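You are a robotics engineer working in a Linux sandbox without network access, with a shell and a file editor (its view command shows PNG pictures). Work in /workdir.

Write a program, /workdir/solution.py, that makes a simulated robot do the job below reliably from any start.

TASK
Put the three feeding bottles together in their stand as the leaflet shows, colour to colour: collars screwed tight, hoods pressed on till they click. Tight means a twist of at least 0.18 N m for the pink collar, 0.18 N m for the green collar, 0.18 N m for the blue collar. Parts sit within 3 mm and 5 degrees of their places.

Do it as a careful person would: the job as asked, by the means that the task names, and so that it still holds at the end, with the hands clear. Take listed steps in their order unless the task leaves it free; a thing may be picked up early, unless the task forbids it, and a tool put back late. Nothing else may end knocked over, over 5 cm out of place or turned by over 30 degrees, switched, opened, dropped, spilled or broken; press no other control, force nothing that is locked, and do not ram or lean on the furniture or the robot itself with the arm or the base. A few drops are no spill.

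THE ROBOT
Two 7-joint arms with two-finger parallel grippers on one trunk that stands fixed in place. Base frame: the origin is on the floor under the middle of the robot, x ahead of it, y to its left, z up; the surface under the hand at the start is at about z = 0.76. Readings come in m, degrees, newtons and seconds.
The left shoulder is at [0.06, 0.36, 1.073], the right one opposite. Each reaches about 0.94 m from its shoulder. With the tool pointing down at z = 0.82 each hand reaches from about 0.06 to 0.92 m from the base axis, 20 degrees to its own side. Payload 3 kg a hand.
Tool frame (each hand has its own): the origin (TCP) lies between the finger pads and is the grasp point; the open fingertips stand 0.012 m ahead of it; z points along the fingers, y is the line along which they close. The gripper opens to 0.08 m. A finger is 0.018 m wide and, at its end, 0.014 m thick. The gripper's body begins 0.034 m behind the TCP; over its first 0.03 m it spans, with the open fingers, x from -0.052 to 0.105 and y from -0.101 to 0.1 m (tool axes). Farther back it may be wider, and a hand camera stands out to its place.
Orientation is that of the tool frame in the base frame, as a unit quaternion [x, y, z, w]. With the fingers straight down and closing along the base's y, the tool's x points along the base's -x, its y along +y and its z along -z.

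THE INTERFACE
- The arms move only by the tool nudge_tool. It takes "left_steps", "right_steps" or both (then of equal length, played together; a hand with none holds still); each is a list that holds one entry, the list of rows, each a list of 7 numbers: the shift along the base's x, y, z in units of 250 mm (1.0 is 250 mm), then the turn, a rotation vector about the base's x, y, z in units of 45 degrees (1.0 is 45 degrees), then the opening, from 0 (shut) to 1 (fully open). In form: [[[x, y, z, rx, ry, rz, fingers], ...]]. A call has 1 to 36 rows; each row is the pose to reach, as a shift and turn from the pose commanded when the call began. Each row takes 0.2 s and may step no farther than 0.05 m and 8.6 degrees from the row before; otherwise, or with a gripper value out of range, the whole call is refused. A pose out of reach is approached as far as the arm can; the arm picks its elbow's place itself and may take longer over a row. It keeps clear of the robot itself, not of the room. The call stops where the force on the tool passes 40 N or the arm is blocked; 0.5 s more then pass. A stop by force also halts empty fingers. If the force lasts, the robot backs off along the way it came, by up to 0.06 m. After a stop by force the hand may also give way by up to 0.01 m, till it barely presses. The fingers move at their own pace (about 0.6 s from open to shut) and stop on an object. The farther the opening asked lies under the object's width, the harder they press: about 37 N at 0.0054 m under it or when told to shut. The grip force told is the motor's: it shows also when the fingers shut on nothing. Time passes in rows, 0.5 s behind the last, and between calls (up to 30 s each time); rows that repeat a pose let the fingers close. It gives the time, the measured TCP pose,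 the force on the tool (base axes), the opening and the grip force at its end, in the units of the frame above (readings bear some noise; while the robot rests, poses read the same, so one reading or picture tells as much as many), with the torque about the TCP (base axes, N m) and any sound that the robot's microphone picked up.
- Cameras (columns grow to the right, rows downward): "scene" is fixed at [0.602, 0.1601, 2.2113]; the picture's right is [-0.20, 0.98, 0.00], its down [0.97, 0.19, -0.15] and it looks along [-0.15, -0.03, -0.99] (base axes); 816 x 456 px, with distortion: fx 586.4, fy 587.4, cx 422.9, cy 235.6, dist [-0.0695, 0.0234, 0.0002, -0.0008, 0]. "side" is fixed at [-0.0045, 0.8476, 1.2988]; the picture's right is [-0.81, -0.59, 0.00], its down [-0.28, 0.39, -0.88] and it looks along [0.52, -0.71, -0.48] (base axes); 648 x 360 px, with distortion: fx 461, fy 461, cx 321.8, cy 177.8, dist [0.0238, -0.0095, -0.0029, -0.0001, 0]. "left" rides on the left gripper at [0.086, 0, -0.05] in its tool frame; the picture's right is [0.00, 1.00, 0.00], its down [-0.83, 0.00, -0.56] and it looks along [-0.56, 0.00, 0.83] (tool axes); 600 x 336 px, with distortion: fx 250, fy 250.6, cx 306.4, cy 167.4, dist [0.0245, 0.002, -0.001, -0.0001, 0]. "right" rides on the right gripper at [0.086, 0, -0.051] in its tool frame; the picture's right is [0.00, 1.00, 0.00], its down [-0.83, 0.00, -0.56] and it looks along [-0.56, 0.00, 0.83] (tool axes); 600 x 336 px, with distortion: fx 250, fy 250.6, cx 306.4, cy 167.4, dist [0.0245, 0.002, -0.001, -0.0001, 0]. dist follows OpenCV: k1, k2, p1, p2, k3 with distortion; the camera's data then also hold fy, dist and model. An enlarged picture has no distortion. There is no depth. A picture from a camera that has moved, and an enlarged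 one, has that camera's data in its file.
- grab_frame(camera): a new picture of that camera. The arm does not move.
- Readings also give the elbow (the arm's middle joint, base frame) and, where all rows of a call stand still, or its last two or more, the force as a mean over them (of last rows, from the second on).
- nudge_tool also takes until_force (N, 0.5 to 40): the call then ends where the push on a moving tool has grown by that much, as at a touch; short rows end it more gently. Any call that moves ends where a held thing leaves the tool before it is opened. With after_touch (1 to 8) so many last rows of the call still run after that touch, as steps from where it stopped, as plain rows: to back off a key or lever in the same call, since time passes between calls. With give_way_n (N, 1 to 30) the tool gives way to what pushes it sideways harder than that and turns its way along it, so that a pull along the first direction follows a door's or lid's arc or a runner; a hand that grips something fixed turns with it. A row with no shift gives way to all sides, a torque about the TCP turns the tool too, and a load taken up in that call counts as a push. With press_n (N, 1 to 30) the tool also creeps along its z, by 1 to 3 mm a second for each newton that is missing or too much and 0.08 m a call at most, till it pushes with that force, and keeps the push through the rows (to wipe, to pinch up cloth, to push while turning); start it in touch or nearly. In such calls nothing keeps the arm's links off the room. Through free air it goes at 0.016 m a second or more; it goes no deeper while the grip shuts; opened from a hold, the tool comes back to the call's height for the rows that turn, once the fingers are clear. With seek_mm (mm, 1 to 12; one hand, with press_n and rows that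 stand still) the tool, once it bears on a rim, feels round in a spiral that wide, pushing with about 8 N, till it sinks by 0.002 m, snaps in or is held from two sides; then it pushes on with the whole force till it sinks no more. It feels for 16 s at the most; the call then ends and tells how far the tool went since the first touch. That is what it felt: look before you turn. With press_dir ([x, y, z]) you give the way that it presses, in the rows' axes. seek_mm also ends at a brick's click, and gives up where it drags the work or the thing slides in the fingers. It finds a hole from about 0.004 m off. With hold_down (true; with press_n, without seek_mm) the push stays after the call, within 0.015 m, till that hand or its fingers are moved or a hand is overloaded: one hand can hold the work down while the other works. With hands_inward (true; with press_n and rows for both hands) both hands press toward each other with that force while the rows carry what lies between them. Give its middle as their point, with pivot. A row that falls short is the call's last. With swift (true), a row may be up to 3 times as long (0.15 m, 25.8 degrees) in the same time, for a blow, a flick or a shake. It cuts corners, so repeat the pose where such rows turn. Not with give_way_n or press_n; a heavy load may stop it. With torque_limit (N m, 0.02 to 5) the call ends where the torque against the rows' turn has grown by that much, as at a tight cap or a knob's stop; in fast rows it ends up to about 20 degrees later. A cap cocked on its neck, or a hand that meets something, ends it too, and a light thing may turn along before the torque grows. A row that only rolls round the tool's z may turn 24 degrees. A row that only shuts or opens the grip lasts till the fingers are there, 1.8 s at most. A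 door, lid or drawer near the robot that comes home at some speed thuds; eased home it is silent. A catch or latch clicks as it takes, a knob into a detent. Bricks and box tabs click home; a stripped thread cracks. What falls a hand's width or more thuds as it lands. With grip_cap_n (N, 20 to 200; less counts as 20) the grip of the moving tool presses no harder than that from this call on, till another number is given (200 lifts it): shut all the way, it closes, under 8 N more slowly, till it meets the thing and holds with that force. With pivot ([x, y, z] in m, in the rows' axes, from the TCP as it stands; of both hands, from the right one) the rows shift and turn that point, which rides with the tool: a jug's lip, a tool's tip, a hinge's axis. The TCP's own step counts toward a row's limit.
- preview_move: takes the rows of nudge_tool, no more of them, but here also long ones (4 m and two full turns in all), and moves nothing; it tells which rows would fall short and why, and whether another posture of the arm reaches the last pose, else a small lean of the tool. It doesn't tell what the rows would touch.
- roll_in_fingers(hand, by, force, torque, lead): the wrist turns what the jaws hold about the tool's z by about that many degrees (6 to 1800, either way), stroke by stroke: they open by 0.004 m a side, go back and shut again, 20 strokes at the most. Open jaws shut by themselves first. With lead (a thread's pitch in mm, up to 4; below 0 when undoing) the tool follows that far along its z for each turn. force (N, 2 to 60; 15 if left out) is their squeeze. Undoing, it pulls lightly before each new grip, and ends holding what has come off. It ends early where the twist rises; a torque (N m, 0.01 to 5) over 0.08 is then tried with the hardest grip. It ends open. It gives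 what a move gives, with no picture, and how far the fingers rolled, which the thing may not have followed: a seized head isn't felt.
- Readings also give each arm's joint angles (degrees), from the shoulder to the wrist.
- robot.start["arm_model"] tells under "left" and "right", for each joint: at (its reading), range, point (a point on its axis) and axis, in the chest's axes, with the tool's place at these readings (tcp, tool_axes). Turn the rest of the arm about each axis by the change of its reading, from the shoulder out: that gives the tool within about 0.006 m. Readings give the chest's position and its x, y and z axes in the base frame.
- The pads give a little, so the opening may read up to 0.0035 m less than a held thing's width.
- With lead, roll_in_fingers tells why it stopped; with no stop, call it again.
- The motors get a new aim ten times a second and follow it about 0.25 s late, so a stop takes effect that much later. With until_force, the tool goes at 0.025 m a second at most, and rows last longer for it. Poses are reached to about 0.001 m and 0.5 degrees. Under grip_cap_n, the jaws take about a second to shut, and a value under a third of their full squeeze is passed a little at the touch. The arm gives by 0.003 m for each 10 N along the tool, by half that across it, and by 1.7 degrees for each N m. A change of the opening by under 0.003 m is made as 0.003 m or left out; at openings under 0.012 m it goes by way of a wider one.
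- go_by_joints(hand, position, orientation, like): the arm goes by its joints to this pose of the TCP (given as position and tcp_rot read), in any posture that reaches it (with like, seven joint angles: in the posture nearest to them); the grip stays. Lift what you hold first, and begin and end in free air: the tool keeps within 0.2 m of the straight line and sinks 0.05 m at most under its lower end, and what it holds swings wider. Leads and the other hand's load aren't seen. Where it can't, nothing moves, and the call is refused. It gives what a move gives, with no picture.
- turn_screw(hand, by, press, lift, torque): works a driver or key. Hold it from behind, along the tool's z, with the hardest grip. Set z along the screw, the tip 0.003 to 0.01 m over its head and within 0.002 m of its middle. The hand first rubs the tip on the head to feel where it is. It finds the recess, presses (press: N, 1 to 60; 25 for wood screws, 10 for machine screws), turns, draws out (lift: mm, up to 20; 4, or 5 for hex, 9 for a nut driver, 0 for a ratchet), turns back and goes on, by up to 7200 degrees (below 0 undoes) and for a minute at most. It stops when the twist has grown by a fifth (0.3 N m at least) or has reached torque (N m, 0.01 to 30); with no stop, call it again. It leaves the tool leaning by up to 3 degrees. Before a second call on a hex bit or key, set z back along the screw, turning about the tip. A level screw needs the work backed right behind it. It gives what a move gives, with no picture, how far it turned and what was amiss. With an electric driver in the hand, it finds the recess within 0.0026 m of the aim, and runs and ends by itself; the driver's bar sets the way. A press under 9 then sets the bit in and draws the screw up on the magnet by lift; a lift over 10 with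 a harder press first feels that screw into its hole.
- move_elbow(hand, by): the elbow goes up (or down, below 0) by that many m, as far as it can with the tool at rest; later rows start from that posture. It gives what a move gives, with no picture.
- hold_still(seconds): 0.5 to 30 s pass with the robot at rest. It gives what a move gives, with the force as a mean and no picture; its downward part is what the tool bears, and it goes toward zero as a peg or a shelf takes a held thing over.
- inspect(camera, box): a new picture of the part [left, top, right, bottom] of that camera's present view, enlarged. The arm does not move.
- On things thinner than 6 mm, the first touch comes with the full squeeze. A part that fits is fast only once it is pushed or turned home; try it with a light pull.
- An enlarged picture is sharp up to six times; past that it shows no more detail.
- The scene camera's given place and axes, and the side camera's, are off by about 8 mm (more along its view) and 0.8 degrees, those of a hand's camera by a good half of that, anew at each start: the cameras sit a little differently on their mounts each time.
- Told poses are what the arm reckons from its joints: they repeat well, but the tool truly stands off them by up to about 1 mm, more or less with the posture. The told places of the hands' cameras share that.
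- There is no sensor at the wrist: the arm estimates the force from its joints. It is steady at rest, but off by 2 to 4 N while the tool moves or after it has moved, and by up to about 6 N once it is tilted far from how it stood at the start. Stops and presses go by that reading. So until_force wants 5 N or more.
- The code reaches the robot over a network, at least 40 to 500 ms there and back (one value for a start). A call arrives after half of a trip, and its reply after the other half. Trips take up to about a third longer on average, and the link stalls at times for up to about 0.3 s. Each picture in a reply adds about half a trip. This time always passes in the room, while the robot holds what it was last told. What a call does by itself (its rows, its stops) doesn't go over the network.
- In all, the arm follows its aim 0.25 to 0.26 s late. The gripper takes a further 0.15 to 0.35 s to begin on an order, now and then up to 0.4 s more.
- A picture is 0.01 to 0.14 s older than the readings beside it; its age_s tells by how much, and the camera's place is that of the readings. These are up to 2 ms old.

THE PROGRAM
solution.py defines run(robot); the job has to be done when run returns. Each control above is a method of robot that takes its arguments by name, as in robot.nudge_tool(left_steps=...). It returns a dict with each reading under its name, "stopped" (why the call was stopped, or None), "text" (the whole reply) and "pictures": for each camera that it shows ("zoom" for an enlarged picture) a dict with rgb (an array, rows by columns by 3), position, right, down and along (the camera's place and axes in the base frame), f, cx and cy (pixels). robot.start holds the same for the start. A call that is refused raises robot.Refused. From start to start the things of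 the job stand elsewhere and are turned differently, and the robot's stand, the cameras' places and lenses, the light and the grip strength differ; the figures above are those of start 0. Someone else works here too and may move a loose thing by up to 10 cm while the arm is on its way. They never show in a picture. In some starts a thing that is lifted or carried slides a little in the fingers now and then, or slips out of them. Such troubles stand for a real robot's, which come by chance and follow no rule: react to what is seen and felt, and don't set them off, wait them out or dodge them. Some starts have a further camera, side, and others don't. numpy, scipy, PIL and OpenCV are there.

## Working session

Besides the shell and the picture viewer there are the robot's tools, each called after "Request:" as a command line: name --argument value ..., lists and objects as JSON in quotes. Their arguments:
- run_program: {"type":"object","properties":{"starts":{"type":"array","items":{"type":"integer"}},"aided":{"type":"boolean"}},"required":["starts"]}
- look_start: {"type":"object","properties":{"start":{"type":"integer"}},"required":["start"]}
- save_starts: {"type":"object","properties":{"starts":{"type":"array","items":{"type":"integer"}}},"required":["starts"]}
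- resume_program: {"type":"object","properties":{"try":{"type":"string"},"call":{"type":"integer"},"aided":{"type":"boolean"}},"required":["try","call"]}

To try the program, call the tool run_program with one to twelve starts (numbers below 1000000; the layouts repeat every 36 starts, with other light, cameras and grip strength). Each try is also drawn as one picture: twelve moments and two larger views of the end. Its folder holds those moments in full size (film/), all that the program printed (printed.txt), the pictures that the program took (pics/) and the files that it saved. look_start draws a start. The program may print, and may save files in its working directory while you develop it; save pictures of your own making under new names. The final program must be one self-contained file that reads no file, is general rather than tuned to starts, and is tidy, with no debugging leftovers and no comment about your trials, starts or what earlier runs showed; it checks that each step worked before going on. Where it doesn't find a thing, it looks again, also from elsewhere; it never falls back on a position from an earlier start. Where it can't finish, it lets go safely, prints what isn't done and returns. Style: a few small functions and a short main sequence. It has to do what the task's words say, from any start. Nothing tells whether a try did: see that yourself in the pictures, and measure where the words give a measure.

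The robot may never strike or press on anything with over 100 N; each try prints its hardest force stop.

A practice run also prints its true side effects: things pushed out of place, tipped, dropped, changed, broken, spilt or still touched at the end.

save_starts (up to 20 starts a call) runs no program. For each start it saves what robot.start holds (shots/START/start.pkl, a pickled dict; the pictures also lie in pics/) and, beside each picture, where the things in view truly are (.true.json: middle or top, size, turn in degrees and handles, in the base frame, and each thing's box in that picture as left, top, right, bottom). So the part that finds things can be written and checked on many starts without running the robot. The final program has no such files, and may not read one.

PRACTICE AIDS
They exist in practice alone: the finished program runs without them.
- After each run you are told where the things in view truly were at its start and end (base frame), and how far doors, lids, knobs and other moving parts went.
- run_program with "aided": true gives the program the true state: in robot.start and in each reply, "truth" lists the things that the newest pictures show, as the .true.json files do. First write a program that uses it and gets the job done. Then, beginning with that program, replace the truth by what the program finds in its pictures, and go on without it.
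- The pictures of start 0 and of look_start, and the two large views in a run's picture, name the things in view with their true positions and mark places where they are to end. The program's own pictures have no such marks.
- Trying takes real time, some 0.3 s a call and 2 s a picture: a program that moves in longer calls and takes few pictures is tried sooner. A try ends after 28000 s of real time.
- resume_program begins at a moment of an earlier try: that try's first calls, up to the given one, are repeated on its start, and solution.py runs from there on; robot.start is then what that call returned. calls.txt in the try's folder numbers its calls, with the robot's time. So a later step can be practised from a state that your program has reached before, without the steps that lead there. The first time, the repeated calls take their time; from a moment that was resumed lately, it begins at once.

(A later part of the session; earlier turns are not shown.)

```bash
cd /workdir && cat src/g_room* src/h_bench*
```

```text
BALL = 0.06


def skin(pieces):
    """Points about 7 mm apart on the surfaces of convex pieces."""
    points = []
    for piece in pieces:
        count = int(np.ptp(piece, axis=0).max() / 0.006) + 2
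        mix = np.array([(i, j, count - i - j) for i in range(count + 1) for j in range(count + 1 - i)]) / count
        points.append((mix @ piece[ConvexHull(piece).simplices]).reshape(-1, 3))
    points = np.vstack(points)
    return np.vstack([points[np.unique(np.round(points / 0.007) @ [1, 1e3, 1e6], return_index=True)[1]], *pieces[:2]])


def balls(arm, postures):
    """Middles of the balls that fill the arm: six from elbow to wrist, two behind the gripper and three in it."""
    joints, axes, places, frames = arm.chain.forward(postures)
    elbow, wrist, across = joints[:, 3], joints[:, 5], 0.065 * arm.inward * axes[:, 5]
    links = [elbow + 0.07 * axes[:, 3], elbow - 0.07 * axes[:, 3], (elbow + wrist) / 2, (elbow + 2 * wrist) / 3 + across, wrist + across, wrist]
    hand = [(0, 0, -0.25), (0, 0, -0.19), (0.04, 0, -0.05), (0, 0.05, -0.05), (0, -0.05, -0.05)]
    return np.stack(links + [places + frames @ point for point in hand], 1)


def apart(some, others):
    """The least gap between two arms' balls, for each posture of the first."""
    return np.linalg.norm(some[:, :, None] - others, axis=3).min((1, 2)) - 2 * BALL


class Room:
    """How much free space there is round the things and the walls; all that lies under a thing counts as filled."""

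    def __init__(self, things, table):
        tops = np.zeros(GRID.shape[:2])
        for piece in (piece for thing in things for piece in thing.pieces()):
            mask = np.zeros(tops.shape, np.uint8)
            paint(mask, (piece[:, 1::-1] - CORNER[::-1]) / CELL, 1)
            roofs = ConvexHull(piece).equations
            roofs = roofs[roofs[:, 2] > 0.2]
            heights = (-(GRID[mask > 0] @ roofs[:, :2].T + roofs[:, 3]) / roofs[:, 2]).min(1)
            tops[mask > 0] = np.maximum(tops[mask > 0], heights)
        if table:
            tops[(GRID[..., 0] > table[1][0]) | (GRID[..., 1] < table[0][1] - 0.145)] = 3
        self.free = np.array([cv2.distanceTransform(np.uint8(tops < TABLE + CELL * (layer + 0.5)), cv2.DIST_L2, 5) for layer in range(75)]) * CELL

    def gap(self, points, limit):
        """Distance from the points to the nearest obstacle, as far as limit."""
        cells = np.int32(np.round((points - np.append(CORNER, TABLE)) / CELL))
        rows, columns = np.moveaxis(np.clip(cells[..., :2], 0, np.array(GRID.shape[:2]) - 1), -1, 0)
        gaps = np.minimum(limit, 3 * (points[..., 2] - TABLE - 0.002))
        for down in range(int(limit / CELL)):
            layers = np.clip(cells[..., 2] - down, 0, len(self.free) - 1)
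            gaps = np.minimum(gaps, np.hypot(self.free[layers, rows, columns], down * CELL))
        return gaps

    def link_gap(self, arm, postures):
        return self.gap(balls(arm, postures)[:, :8], 0.1).min(1) - BALL

    def margin(self, arm, postures, opening, load=None):
        """For each posture the least gap that the hand, its load and the links leave."""
        places, frames = arm.chain.forward(postures)[2:]
        hand = skin(hand_shape(opening) + (load.pieces() if load else []))
        return np.minimum(self.gap(hand @ frames.transpose(0, 2, 1) + places[:, None], 0.04).min(1), self.link_gap(arm, postures))


@dataclass
class Pose:
    """A pose of the tool with the posture that reaches it and what it costs in awkwardness and lack of room."""
    place: np.ndarray
    frame: np.ndarray
    posture: np.ndarray
    opening: float = 0.08
    cost: float = 0.0
    number: int = 0


def ranked(arm, room, places, frames, opening, costs=0.0, rise=0.0, swivel=0.0):
    """Those of the poses that the arm reaches, and can rise from, without touching anything; the best first."""
    def arm_gap(postures):
        return 0.55 * np.minimum(room.link_gap(arm, postures), apart(balls(arm, postures), arm.keep_off))

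    places, frames = np.array(places), np.array(frames)
    postures, strains = arm.chain.inverse(places, frames, swivel)
    usable = np.flatnonzero(strains < np.inf)
    if not len(usable):
        return []
    raised, reached = arm.chain.refine(postures[usable], places[usable] + rise * UP, frames[usable])
    margins = np.zeros(len(places))
    margins[usable] = reached * np.minimum.reduce([room.margin(arm, postures[usable], opening), arm_gap(postures[usable]), arm_gap(raised)])
    across = np.maximum(0, arm.inward * (places[:, 1] - 0.14) - 0.14)
    costs = costs + strains + 5 * np.maximum(0, 1 - margins / 0.022) ** 3 + 20 * across + 0.02 * np.abs(postures - arm.posture()).sum(1)
    costs += arm.whim * np.random.random(len(costs))
    return [Pose(places[k], frames[k], postures[k], opening, costs[k], k) for k in np.argsort(costs) if margins[k] > 0.003]


def shifted(arm, pose, shift):
    """The pose shifted as far along as the arm reaches without coming near the other one."""
    places = pose.place + np.linspace(shift, np.zeros(3), 12)
    postures, reached = arm.chain.refine(np.tile(pose.posture, (12, 1)), places, np.tile(pose.frame, (12, 1, 1)))
    reached &= apart(balls(arm, postures), arm.keep_off) > 0.01
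    return replace(pose, place=places[reached.argmax()], posture=postures[reached.argmax()]) if reached.any() else pose


def drawn_back(arm, pose):
    """The pose from which a hand comes to a grip on a stack, and to which it withdraws."""
    return shifted(arm, pose, 0.1 * UP - 0.03 * pose.frame[:, 2])


def rise(arm, by):
    """Lifts the tool straight up, as far as the arm reaches."""
    arm.glide(shifted(arm, Pose(*arm.pose(), arm.posture()), by * UP).place)


def detours(arm, start, goal):
    """Lists of poses that lead from a start to a goal: straight, over the top or round the arm's own side."""
    yield [goal]
    halfway = (start.posture + goal.posture) / 2
    poses = start, Pose(*(value[0] for value in arm.chain.forward(halfway[None])[2:]), halfway), goal
    for aside, height in ((0, 1.2), (0.15, 1.0), (0.15, 1.2)):
        first, between, last = (shifted(arm, pose, [min(0, 0.48 - pose.place[0]), -arm.inward * aside, max(0, height - pose.place[2])])
                                for pose in poses)
        yield from ([between, goal], [first, goal], [last, goal], [first, last, goal])


def route(arm, room, others, start, goal):
    """The poses by which an arm best gets to a goal past the things and the other arm's balls, and by how much they lack room."""
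    ways = []
    for way in detours(arm, start, goal):
        path = np.vstack([np.linspace(a.posture, b.posture, 24) for a, b in zip([start, *way], way)])
        gaps = np.minimum(room.margin(arm, path, arm.width(), arm.load), apart(balls(arm, path), others))
        wanted = np.minimum(0.025, np.minimum(gaps[0] + 0.004 * np.arange(len(gaps)), gaps[-1] + 0.004 * np.arange(len(gaps))[::-1]))
        ways.append(((wanted - gaps).max() + 0.002 * len(way), way, min(0, gaps[0], gaps[-1]) - gaps.min()))
        if ways[-1][0] < 0.007:
            break
    return min(ways, key=lambda option: option[0])[1:]


def travel(arm, other, room, goal):
    """Goes to a pose in free air."""
    way, lack = route(arm, room, balls(other, other.posture()[None]), Pose(*arm.pose(), arm.posture()), goal)
    if lack > 0.004:
        raise Trouble("there is no free way for the arm")
    for pose in way:
        arm.swing(pose.place, pose.frame, pose.posture)
KINDS = ("bottle", "tube", "teat", "collar", "hood")
RESTS = {"bottle": (0, 90), "tube": (81,), "teat": (0, 114), "collar": (0, 180), "hood": (0, 93, 180)}
LOOKOUTS = {"left": [(0.37, 0.5), (0.52, 0.2)], "right": [(0.38, -0.31), (0.36, -0.02), (0.52, -0.2)]}
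FURTHER_LOOKOUTS = {"left": [(0.6, 0.45), (0.33, 0.25)], "right": [(0.6, 0.0), (0.62, -0.22)]}


def suits(part, kind, colour):
    return part.kind == kind and (part.colour == colour or part.colour not in COLOURS)


def landmark_of(stack):
    """What shows best where the top of a stack is."""
    top = stack[-1]
    if top.kind == "collar":
        return Thing("nipple", "amber", np.append(top.place[:2], TABLE + HANDLING["teat"].seat), np.eye(3))
    return replace(top, kind="flange") if top.kind == "tube" else top


class Bench:
    """The arms and all that is known of the table. stacks holds, for each colour, the ring and the parts put on it."""

    def __init__(self, robot):
        readings = dict(robot.start)
        self.arms = [Arm(robot, side, readings) for side in LOOKOUTS]
        for arm in self.arms:
            arm.home = self.lookout(arm, LOOKOUTS[arm.side][0])
            self.other(arm).keep_off = balls(arm, arm.home.posture[None])
        self.table, self.fixtures, self.loose, self.stacks = None, [], [], {}
        self.doubted, self.busy = np.zeros(GRID.shape[:2], bool), None

    def stage(self, colour):
        """How many steps are done for a bottle."""
        return sum(1 + part.worked for part in self.stacks.get(colour, [])[1:])

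    def rings(self):
        return [stack[0] for stack in self.stacks.values()]

    def things(self):
        plate = [replace(ring, kind="stand", colour="white") for ring in self.rings()[1:2]]
        return self.fixtures + self.loose + plate + [thing for stack in self.stacks.values() for thing in stack]

    def stacked(self):
        return [piece for stack in self.stacks.values() for part in stack[1:] for piece in part.pieces()]

    def room(self, *without):
        return Room([thing for thing in self.things() if thing not in without], self.table)

    def park(self, arm):
        if np.linalg.norm(arm.pose()[0] - arm.home.place) > 0.01:
            travel(arm, self.other(arm), self.room(), arm.home)

    def other(self, arm):
        return self.arms[arm is self.arms[0]]

    def go(self, arm, goal):
        """Takes an arm to a pose in free air, once the other arm is out of the way."""
        self.park(self.other(arm))
        travel(arm, self.other(arm), self.room(), goal)

    def lookout(self, arm, spot):
        place, frame = np.append(spot, 1.17), pointing(0, -10)
        return Pose(place, frame, arm.chain.inverse(place[None], frame[None])[0][0])

    def overview(self, spots):
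        """Pictures of the whole table, by arm."""
        views = {}
        for arm in self.arms:
            for spot in spots[arm.side][::-1]:
                self.go(arm, self.lookout(arm, spot))
                views.setdefault(arm, []).append(arm.look())
        return views

    def note_stand(self, rings):
        """Takes note of where the rings are; what stands in them has moved with them."""
        moved = {ring.colour: [ring] for ring in rings}
        for colour, (ring, *parts) in self.stacks.items():
            moved[colour] += [replace(part, place=part.place + moved[colour][0].place - ring.place) for part in parts]
        self.stacks = moved

    def note_furniture(self, views):
        self.note_stand(find_stand(views))
        self.table, self.fixtures = find_table(views), []
        for kind, yaws in (("leaflet", range(-30, 31, 3)), ("rack", range(0, 180, 6))):
            allowed = self.open_table() & (GRID[..., 0] < self.table[1][0] - 0.06)
            self.fixtures += find(views, resting(kind, "white", [0], yaws), allowed, height=TABLE + 0.01)[:1]

    def open_table(self):
        """Map of the table top where neither the stand nor the leaflet is."""
        taken = sum(footprint(thing, GRID.shape[:2], CORNER) for thing in self.things() if thing.kind in ("stand", "leaflet"))
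        return ((GRID > self.table[0]) & (GRID < self.table[1])).all(2) & (taken == 0)

    def calibrate(self, arm, views):
        """Finds how the arm's camera sits on its mount, from looks at the rings from several sides."""
        middle, close = self.rings()[1].place, []
        facing = np.degrees(np.arctan2(*(middle - arm.chain.points[0])[1::-1]))
        for side, height in ((-1, 0.22), (0, 0.1), (1, 0.22)):
            aims = np.array(list(itertools.product((75, 60, 45, 30), (0.02, 0.06, 0.1), (0, 0.03, 0.06))))
            places = [middle - back * heading(facing + side * yaw) + (height + rise) * UP for yaw, back, rise in aims]
            frames = [pointing(facing + side * yaw, -8) for yaw in aims[:, 0]]
            for pose in ranked(arm, self.room(), places, frames, 0.08, aims @ [-0.03, 10, 15], 0.05)[:1]:
                self.go(arm, pose)
                close.append(arm.look(*self.rings()))
        rings = fit(self.rings(), views + close, reach=0.016, mount=arm.mount)
        self.note_stand(fit(rings, views + close, reach=0.004, mount=arm.mount))

    def missing(self):
        """How many parts of each kind and colour are not accounted for."""
        whole = Counter((kind, {"tube": "purple", "teat": "amber"}.get(kind, colour)) for kind in KINDS for colour in COLOURS)
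        return whole - Counter((part.kind, part.colour) for part in self.things() + [arm.load for arm in self.arms if arm.load])

    def note_parts(self, views):
        """Finds the parts on the table, however they lie."""
        allowed, found, self.loose = self.open_table(), [], []
        views = [view.hiding(self.stacked()) for view in views]
        for (kind, colour), count in self.missing().items():
            fits = []
            for lean in RESTS[kind]:
                if sum(part.match > 0.85 for part in fits) < count:
                    attitudes = resting(kind, colour, [lean], range(0, 360, 10) if lean % 180 else [0])
                    fits += find(views, attitudes, allowed, FLOATS if lean % 180 else SLIDES)
            found += fits
        for part in sorted(found, key=lambda part: -part.match):
            apart = all(np.linalg.norm((part.middle() - other.middle())[:2]) > 0.025 for other in self.loose if other.colour == part.colour)
            if (part.kind, part.colour) in self.missing() and part.match > 0.4 and apart:
                self.loose.append(part)

    def note_perched(self, views):
        """Finds parts that have fallen on a stack; one that has fallen right into its place counts as put on."""
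        for stack, (kind, colour) in itertools.product(self.stacks.values(), self.missing()):
            if KINDS.index(kind) == len(stack) - 1 and (kind, colour) in self.missing():
                home = Thing(kind, colour, np.append(stack[0].place[:2], TABLE + HANDLING[kind].seat), np.eye(3))
                part, = fit([replace(home, kind="flange" if kind == "tube" else kind, place=home.place + 0.005 * UP)], views, FLOATS, 0.015)
                off = np.abs(part.middle() - replace(home, kind=part.kind).middle())
                sits = (off < (0.007, 0.007, 0.02)).all() and part.lean() < 20 if kind == "collar" else (off < 0.003).all() and part.lean() < 8
                if part.match > 0.65 and sits and kind != "hood" and suits(part, part.kind, stack[0].colour):
                    home.place[2] += off[2] * (kind == "collar")
                    stack.append(home)
                elif part.match > 0.5:
                    self.loose.append(replace(part, kind=kind))

    def survey(self):
        views = self.overview(LOOKOUTS)
        self.note_furniture(sum(views.values(), []))
        for arm in self.arms[::-1]:
            if not arm.mount.any():
                self.calibrate(arm, views[arm])
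        views = sum(views.values(), [])
        self.note_furniture(views)
        for stack in self.stacks.values():
            while stack[1:] and fit([landmark_of(stack)], views)[0].match < 0.2:
                stack.pop()
        self.note_parts(views)
        if self.missing():
            views += sum(self.overview(FURTHER_LOOKOUTS).values(), [])
            self.note_parts(views)
            self.note_perched(views)

    def confirm(self, arm):
        """A wide look from where the arm is, to see that no part lies near it where none is known; a spot is doubted only once."""
        view = arm.look()
        rest = view.hiding([piece for thing in self.things() for piece in thing.pieces()])
        near = cv2.erode(np.uint8(self.open_table()), np.ones((11, 11))) * (np.linalg.norm(GRID - arm.pose()[0][:2], axis=2) < 0.22)
        strange = near * sum(overhead([rest], colour, TABLE) for colour in (*COLOURS, "purple", "amber"))
        strange = (cv2.blur(np.float32(strange), (5, 5)) > 0.3) & ~self.doubted
        if strange.any():
            self.doubted |= cv2.dilate(np.uint8(strange), np.ones((9, 9))) > 0
            raise Trouble("something on the table has moved")
        return view
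```

```bash
cd /workdir && cat src/i_plan* src/j_skills*
```

```text
@dataclass(frozen=True)
class Handling:
    """How a kind of part is gripped and where it belongs (m and N)."""
    tips: float  # the lowest height on the part to which the fingers may reach
    opening: float  # of the jaws before and after the grip
    width: float  # that the jaws read when they hold it
    squeeze: float
    seat: float  # height of its foot over the table when it is in place
    clear: float  # how far over that it is free of what it goes into
    drop: float = 0.0  # how far over its place it is let go


HANDLING = {"bottle": Handling(0.1, 0.062, 0.039, 30, 0.01, 0.022),
            "tube": Handling(0.0885, 0.054, 0.0375, 20, 0.025, 0.1, 0.013),
            "teat": Handling(0.01, 0.046, 0.021, 20, 0.122, 0.005),
            "collar": Handling(0.0125, 0.064, 0.0455, 200, 0.1135, 0.053),
            "hood": Handling(0.013, 0.07, 0.0525, 200, 0.125, 0.041)}
LEANS = (0, 15, -15, 30, -30, 40, -40, 50, -50, 60, -60, 70, -70)
YAWS = range(0, 360, 15)
SEAT = TABLE + HANDLING["collar"].seat
PITCH = 0.003
GRIP = 0.0255
TWIST_STROKE = 30
TIGHT = 0.35


def slant_cost(frames):
    """Cost of leaning the hand, forward or (far more) sideways."""
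    return 2 * np.arccos(np.clip(-frames[:, 2, 2], -1, 1)) ** 2 + 15 * frames[:, 2, 1] ** 2


def grips(arm, room, part, leans, steep=0.7):
    """For each lean of the hand against the part's axis, the best pose that grips the part."""
    how, aims = HANDLING[part.kind], np.array(list(itertools.product(YAWS, leans)))
    frames = part.frame @ np.array([pointing(*aim) for aim in aims])
    aims, frames = aims[-frames[:, 2, 2] > steep], frames[-frames[:, 2, 2] > steep]
    if not len(aims):
        return {}
    heights = how.tips + 0.008 * np.cos(np.radians(aims[:, 1:])) + 0.009 * np.abs(np.sin(np.radians(aims[:, 1:])))
    poses = ranked(arm, room, part.at(heights) - 0.004 * frames[:, :, 2], frames, how.opening, slant_cost(frames), max(0.06, how.clear + 0.015))
    return {aims[pose.number, 1]: pose for pose in poses[::-1]}


def stem_grips(arm, room, tube):
    """Poses that grip a lying tube by its stem; jaws that stand askew turn it as they shut."""
    azimuth, poses = np.degrees(np.arctan2(*tube.frame[1::-1, 2])), []
    for skew, opening in ((0, 0.026), (30, 0.036), (55, 0.054)):
        aims = np.array(list(itertools.product({skew, -skew, 180 + skew, 180 - skew}, (0, 20, -20, 35, -35), (0.058, 0.045, 0.032, 0.02), (0.005, 0.009))))
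        frames = np.array([pointing(azimuth + yaw, tilt) for yaw, tilt in aims[:, :2]])
        costs = slant_cost(frames) + skew / 15 + 30 * (0.058 - aims[:, 2]) + 400 * (aims[:, 3] - 0.005)
        poses += ranked(arm, room, tube.at(aims[:, 2:3]) - aims[:, 3:] * frames[:, :, 2], frames, opening, costs, 0.06)[:1]
    return poses


def destination(bench, part, colour):
    """The part as it is to stand on a stack."""
    return replace(part, place=np.append(bench.stacks[colour][-1].middle()[:2], TABLE + HANDLING[part.kind].seat), frame=np.eye(3))


def any_ways(bench, part, room):
    """Ways (cost, arm, grip) to take a part at all, the best first."""
    ways = [(pose.cost, arm, pose) for arm in bench.arms for pose in grips(arm, room, part, LEANS).values()]
    if part.kind == "tube":
        ways += [(pose.cost, arm, pose) for arm in bench.arms for pose in stem_grips(arm, room, part)]
    return sorted(ways, key=lambda way: way[0])


def direct_ways(bench, part, colour):
    """Ways (cost, arm, grip) to take a part such that the same hand can put it on a stack, the best first."""
    goal, ways = destination(bench, part, colour), []
    goal.place = goal.place + HANDLING[part.kind].drop * UP
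    here, there = bench.room(part), bench.room(part, *bench.stacks[colour])
    for arm in bench.arms:
        picks = grips(arm, here, part, LEANS)
        seats = grips(arm, there, goal, list(picks), 0.3) if picks else {}
        ways += [(picks[lean].cost + seat.cost, arm, picks[lean]) for lean, seat in seats.items()]
    return sorted(ways, key=lambda way: way[0])


def foreseen(bench, kind):
    """The bench as it will be when the parts of a kind are put on."""
    later = copy.copy(bench)
    later.loose = [part for part in bench.loose if KINDS.index(part.kind) >= KINDS.index(kind)]
    later.stacks = {colour: stack + [destination(bench, replace(stack[0], kind=k), colour) for k in KINDS[len(stack) - 1:KINDS.index(kind) + 1]]
                    for colour, stack in bench.stacks.items()}
    return later


def standing_poses(bench, arm, colour):
    """Poses in which the arm's load stands in its place on a stack, the best first."""
    how, level = HANDLING[arm.load.kind], pointing(0)
    frames = np.array([turn(np.radians(yaw) * UP) @ aligning(level @ arm.load.frame[:, 2], UP) @ level for yaw in YAWS])
    places = destination(bench, arm.load, colour).place + how.drop * UP - frames @ arm.load.place
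    return ranked(arm, bench.room(*bench.stacks[colour]), places, frames, how.opening, slant_cost(frames), how.clear + 0.015)


def open_spots(bench, radius, keep_off):
    """Places on the table with room round them and so far from the stand's middle, those within easy reach of both arms first."""
    free = np.uint8(bench.open_table() & (np.linalg.norm(GRID - bench.rings()[1].place[:2], axis=2) > keep_off))
    free = cv2.erode(free, np.ones((11, 11))) * (sum(footprint(thing, free.shape, CORNER) for thing in bench.things()) == 0)
    room = cv2.distanceTransform(np.uint8(free), cv2.DIST_L2, 5) * CELL
    scores = (room > radius + 0.008) * (1 + np.minimum(room, radius + 0.04) - 0.15 * np.linalg.norm(GRID - [0.42, 0.1], axis=2))
    while scores.max() > 0:
        row, column = np.unravel_index(scores.argmax(), scores.shape)
        yield GRID[row, column]
        cv2.circle(scores, (int(column), int(row)), 12, 0, -1)


def resting_pose(bench, arm):
    """A pose that lays the arm's load down where it will be easy to take."""
    held, frame, options = arm.held(), arm.pose()[1], []
    if held.lean() < 30:
        frame = aligning(held.frame[:, 2], UP) @ frame
    frames = np.array([turn(np.radians(yaw) * UP) @ frame for yaw in range(0, 360, 45)])
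    opening = min(0.08, arm.width() + 0.018)
    outline, fingers = np.vstack(arm.load.pieces()) @ frame.T, np.vstack(hand_shape(opening)) @ frame.T
    middle, z = frames @ arm.load.middle(), TABLE + max(0.001 - outline[:, 2].min(), 0.006 - fingers[:, 2].min())
    radius = np.linalg.norm((outline - frame @ arm.load.middle())[:, :2], axis=1).max()
    later, colour = foreseen(bench, held.kind), held.colour if held.colour in COLOURS else bench.rings()[1].colour
    for spot in itertools.islice(open_spots(bench, radius, 0.13 if held.kind == "hood" else 0), 8):
        poses = ranked(arm, bench.room(), np.c_[spot - middle[:, :2], np.full(8, z)], frames, opening, rise=0.06)
        for pose in poses[:6 if held.lean() > 30 else 1]:
            ways = direct_ways(later, arm.load.placed(pose.place, pose.frame), colour)
            options.append((0.3 * pose.cost + (ways[0][0] if ways else 20), pose))
        if options and min(cost for cost, _ in options) < (3.3 if held.lean() > 30 else 0.7):
            break
    if not options:
        raise Trouble(f"there is no room to put the {held} down")
    return min(options, key=lambda option: option[0])[1]


def screw_stroke(bench, colour):
    """The arm, first pose and angle of the best stroke for turning a collar."""
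    room, collar, options = bench.room(*bench.stacks[colour]), bench.stacks[colour][-1], []
    for arm in bench.arms:
        for pose in grips(arm, room, replace(collar, frame=np.eye(3)), [0]).values():
            postures = np.tile(pose.posture, (20, 1))
            postures[:, 6] = (arm.chain.low[6] + arm.chain.high[6]) / 2 + arm.inward * np.radians(np.arange(-142.5, 150, 15))
            frames, margins = arm.chain.forward(postures)[3], room.margin(arm, postures, pose.opening)
            for first, count in itertools.product(range(16), (4, 6, 8, 11)):
                if first + count < 20 and margins[first:first + count + 1].min() > 0.003:
                    cost = pose.cost - count / 4 - 100 * min(0.012, margins[first:first + count + 1].min()) + abs(first + count / 2 - 9.5) / 20
                    yaw = np.degrees(np.arctan2(-frames[first, 1, 0], -frames[first, 0, 0]))
                    options.append((cost, arm, replace(pose, frame=pointing(yaw), posture=postures[first]), 15 * count))
    if not options:
        raise Trouble(f"no hand can turn the {collar}")
    return min(options, key=lambda option: option[0])[1:]


def side_holds(bench, room, helper, colour):
    """Poses in which a hand, slanting in clear of the neighbours, holds a bottle by its body."""
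    middle, bottle = bench.rings()[1], bench.stacks[colour][1]
    row, end = middle.frame[:, 0], (bench.stacks[colour][0].place - middle.place) @ middle.frame[:, 0] / 0.086
    yaws = np.degrees(np.arctan2(row[1], row[0])) + np.array(YAWS)
    aims = [(yaw, tilt) for yaw in yaws for tilt in (50, 55) if abs(heading(yaw) @ row) < 0.1 or end * heading(yaw) @ row < -0.1]
    places = [bottle.at(0.0665 + 0.0016 * (tilt - 50)) - 0.012 * heading(yaw) for yaw, tilt in aims]
    frames = [pointing(*aim) for aim in aims]
    return [pose for swivel in (0, -0.5, -0.8, -1.1) for pose in ranked(helper, room, places, frames, 0.072, rise=0.12, swivel=swivel)]


def tightening_way(bench, colour, *without):
    """The best way (cost, helper, hold, arm, grip) for one hand to hold a bottle while the other twists its collar."""
    room, ways = bench.room(*without, *(part for stack in bench.stacks.values() for part in stack[1:])), []
    places, frames = [bench.stacks[colour][-1].at(GRIP)] * len(YAWS), [bench.rings()[1].frame @ pointing(yaw) for yaw in YAWS]
    for helper, arm in itertools.permutations(bench.arms):
        holds = side_holds(bench, room, helper, colour)
        for grip in ranked(arm, room, places, frames, HANDLING["collar"].opening, rise=0.1):
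            if not arm.chain.low[6] + 0.1 < grip.posture[6] + arm.inward * np.radians(TWIST_STROKE) < arm.chain.high[6] - 0.1:
                continue
            low, high = balls(arm, np.array([grip.posture, drawn_back(arm, grip).posture]))[:, None]
            for hold in holds:
                facing = np.degrees(np.angle(complex(*grip.frame[:2, 0]) / complex(*hold.frame[:2, 2]))) - TWIST_STROKE / 2
                if abs(facing) < 31:
                    others = balls(helper, hold.posture[None])
                    gap = min(apart(low[:, :6], others)[0], apart(low, others[:, :6])[0], apart(high, others)[0] + 0.01)
                    ways += [(hold.cost + grip.cost + abs(facing) / 50 + 0.02 / gap, helper, hold, arm, grip)] if gap > 0.003 else []
    room = bench.room(*without)
    for cost, helper, hold, arm, grip in sorted(ways, key=lambda way: way[0])[:25]:
        moves = (helper, hold, helper.keep_off), (arm, grip, balls(helper, hold.posture[None]))
        if all(route(hand, room, others, hand.home, drawn_back(hand, pose))[1] <= 0 for hand, pose, others in moves):
            return cost, helper, hold, arm, grip
    return (np.inf,)
def pick(bench, arm, part, grip):
    """Takes a loose part, following it by eye on the way down."""
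    bench.go(arm, shifted(arm, grip, 0.2 * UP))
    wide = bench.confirm(arm)
    arm.jaws(grip.opening)
    arm.glide(grip.place + 0.055 * UP, grip.frame)
    lies = part.lean() > 30 or part.place[2] > TABLE + 0.004
    seen, = fit([part], [wide, arm.look(part)], FLOATS if lies else SLIDES)
    if seen.match < 0.35:
        raise Trouble(f"the {part} is not seen where it was")
    spin = seen.frame @ part.frame.T
    place, frame = spin @ (grip.place - part.place) + seen.place, turn(Rotation.from_matrix(spin).as_rotvec() * UP) @ grip.frame
    arm.glide(place + 0.04 * UP, frame)
    if arm.glide(place, frame, pace=0.005, until_force=10)["stopped"]:
        raise Trouble(f"the fingers met something at the {part}")
    arm.jaws(0, grip_cap_n=HANDLING[part.kind].squeeze)
    if arm.width() < 0.004:
        raise Trouble(f"the fingers missed the {part}")
    arm.hold(seen)
    bench.loose.remove(part)
    rise(arm, 0.2)


def let_go(arm, opening):
    """Opens the jaws and gives the load as it was let go."""
    part, arm.load = arm.held(), None
    arm.jaws(opening)
    return part


def lay_down(bench, arm):
    """Puts the load on an open spot of the table."""
    arm.check_load(arm.look(arm.held()))
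    pose = resting_pose(bench, arm)
    bench.go(arm, shifted(arm, pose, 0.2 * UP))
    bench.confirm(arm)
    arm.glide(pose.place + 0.02 * UP, pose.frame)
    arm.touch(pose.place)
    part = let_go(arm, pose.opening)
    rise(arm, 0.06)
    bench.loose += fit([part], [arm.look(part)], FLOATS if part.lean() > 30 else SLIDES, 0.015)
    rise(arm, 0.14)


def empty_hands(bench):
    for arm in bench.arms:
        if arm.load:
            lay_down(bench, arm)


def take_anyhow(bench, part):
    """Takes a part by whatever grip there is room for; a neighbour that hems it in is set aside first."""
    empty_hands(bench)
    ways = any_ways(bench, part, bench.room(part))
    if not ways or ways[0][0] > 6:
        for neighbour in sorted(bench.loose, key=lambda other: np.linalg.norm(other.middle() - part.middle()))[1:5]:
            freed, moves = any_ways(bench, part, bench.room(part, neighbour)), any_ways(bench, neighbour, bench.room(neighbour))
            if freed and moves and (not ways or max(freed[0][0], moves[0][0]) < ways[0][0] - 2):
                pick(bench, moves[0][1], neighbour, moves[0][2])
                lay_down(bench, moves[0][1])
                ways = any_ways(bench, part, bench.room(part))
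                break
    if not ways:
        raise Trouble(f"no hand can get at the {part}")
    pick(bench, ways[0][1], part, ways[0][2])
    return ways[0][1]


def make_room(bench):
    """Sets aside the parts that bottles in the stand would hem in."""
    for part in list(bench.loose):
        if part.kind != "bottle" and part in bench.loose:
            later = any_ways(bench, part, foreseen(bench, part.kind).room(part))
            if not later or later[0][0] > 3.5:
                bottles = [other for other in bench.loose if other.kind == "bottle"]
                early = any_ways(bench, part, bench.room(part, *bottles))
                if early and (not later or early[0][0] < later[0][0] - 1.5):
                    lay_down(bench, take_anyhow(bench, part))


def fetch(bench, kind, colour):
    """Gets a part into a hand such that it can go on a stack, and gives that arm."""
    for _ in range(4):
        arm = next((arm for arm in bench.arms if arm.load), None)
        if not arm:
            parts = [part for part in bench.loose if suits(part, kind, colour)]
            if not parts:
                raise Trouble(f"no {kind} for the {colour} bottle is to be seen")
            ways = [(*way, part) for part in parts for way in direct_ways(bench, part, colour)[:1] if way[0] < 5]
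            if ways:
                _, arm, grip, part = min(ways, key=lambda way: way[0])
                pick(bench, arm, part, grip)
            else:
                arm = take_anyhow(bench, min(parts, key=lambda part: min((way[0] for way in any_ways(bench, part, bench.room(part))), default=99)))
        well_held = suits(arm.load, kind, colour) and arm.width() > 0.6 * HANDLING[kind].width
        if well_held and any(pose.cost < 6 for pose in standing_poses(bench, arm, colour)):
            return arm
        lay_down(bench, arm)
    raise Trouble(f"the {kind} cannot be held as the {colour} bottle needs it")


def note_top(bench, colour, view):
    """Sees exactly where the top of a stack is, if the view shows it."""
    stack = bench.stacks[colour]
    if len(stack) == 1:
        rings = fit(bench.rings(), [view.hiding(bench.stacked())], reach=0.005)
        if rings[0].match > 0.4:
            bench.note_stand(rings)
        return
    landmark = landmark_of(stack)
    seen, = fit([landmark], [view], reach=0.005)
    if seen.match > 0.4:
        stack[-1] = replace(stack[-1], place=stack[-1].place + seen.place - landmark.place)


def line_up(bench, arm, colour):
    """Brings the load, upright, just over a stack, and gives the place of the tool at which it will be home."""
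    how, poses = HANDLING[arm.load.kind], standing_poses(bench, arm, colour)
    if not poses:
        raise Trouble(f"the {arm.load} cannot be brought to the {colour} bottle")
    bench.go(arm, shifted(arm, poses[0], (how.clear + 0.07) * UP))
    view = bench.confirm(arm)
    for rounds in range(4):
        if not arm.check_load(view):
            break
        frame = aligning(arm.held().frame[:, 2], UP) @ arm.pose()[1]
        place = destination(bench, arm.load, colour).place - frame @ arm.load.place
        if rounds and np.linalg.norm((place - arm.pose()[0])[:2]) < 0.004:
            arm.glide(place + (how.clear + 0.008) * UP, frame)
            return place
        arm.glide(place + (how.clear + 0.025) * UP, frame)
        view = arm.look(arm.held(), *(bench.rings() if arm.load.kind == "bottle" else [landmark_of(bench.stacks[colour])]))
        note_top(bench, colour, view)
    raise Trouble(f"the {arm.load} does not stay put in the fingers")


def lower(arm, home):
    """Lowers the load till it is in its place, or for a collar on its thread."""
    kind = arm.load.kind
    if kind == "tube":
        if arm.touch(home + HANDLING[kind].drop * UP) and arm.pose()[0][2] > home[2] + 0.025:
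            raise Trouble("the tube does not go into the neck")
        return
    enough = home[2] + {"bottle": 0.008, "teat": 0.003, "collar": 0.0095, "hood": 0.0045}[kind]
    arm.touch(home - 0.003 * UP)
    if arm.pose()[0][2] > enough and kind == "collar":
        for angle in (-20, 20):
            arm.press(12, angle)
    if arm.pose()[0][2] > enough and kind != "teat":
        arm.press(10, seek_mm=5)
    if arm.pose()[0][2] > enough or arm.width() < 0.004:
        raise Trouble(f"the {arm.load} does not go home")
    for force in (24, 30):
        if kind == "hood" and not arm.clicked:
            arm.press(force, rows=10, torque_limit=2)
    if kind == "hood" and not arm.clicked:
        raise Trouble(f"the {arm.load} did not click")


def verify(bench, arm, colour):
    """Looks at the part last put on a stack."""
    stack = bench.stacks[colour]
    landmark = landmark_of(stack)
    top = np.append(landmark.place[:2], np.vstack(landmark.pieces())[:, 2].max())
    aims = np.array(list(itertools.product(YAWS, (0, 0.04, 0.08))))
    places = [top + 0.08 * UP - back * heading(yaw) for yaw, back in aims]
    for pose in ranked(arm, bench.room(), places, [pointing(yaw) for yaw in aims[:, 0]], arm.opening, 10 * aims[:, 1])[:1]:
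        bench.go(arm, pose)
    seen, = fit([landmark], [arm.look(landmark)])
    shift = seen.place - landmark.place
    stack[-1] = replace(stack[-1], place=stack[-1].place + shift)
    if seen.match < 0.4 or np.linalg.norm(shift) > 0.005:
        raise Trouble(f"the {stack.pop()} does not sit right on the {colour} bottle")


def add(kind, bench, colour):
    """Puts the next part on a stack."""
    arm = fetch(bench, kind, colour)
    lower(arm, line_up(bench, arm, colour))
    part = let_go(arm, HANDLING[kind].opening)
    goal = destination(bench, part, colour)
    if kind == "collar":
        goal.place = np.append(bench.stacks[colour][0].place[:2], part.place[2])
    bench.stacks[colour].append(goal)
    rise(arm, 0.08)
    if kind != "collar":
        verify(bench, arm, colour)
```

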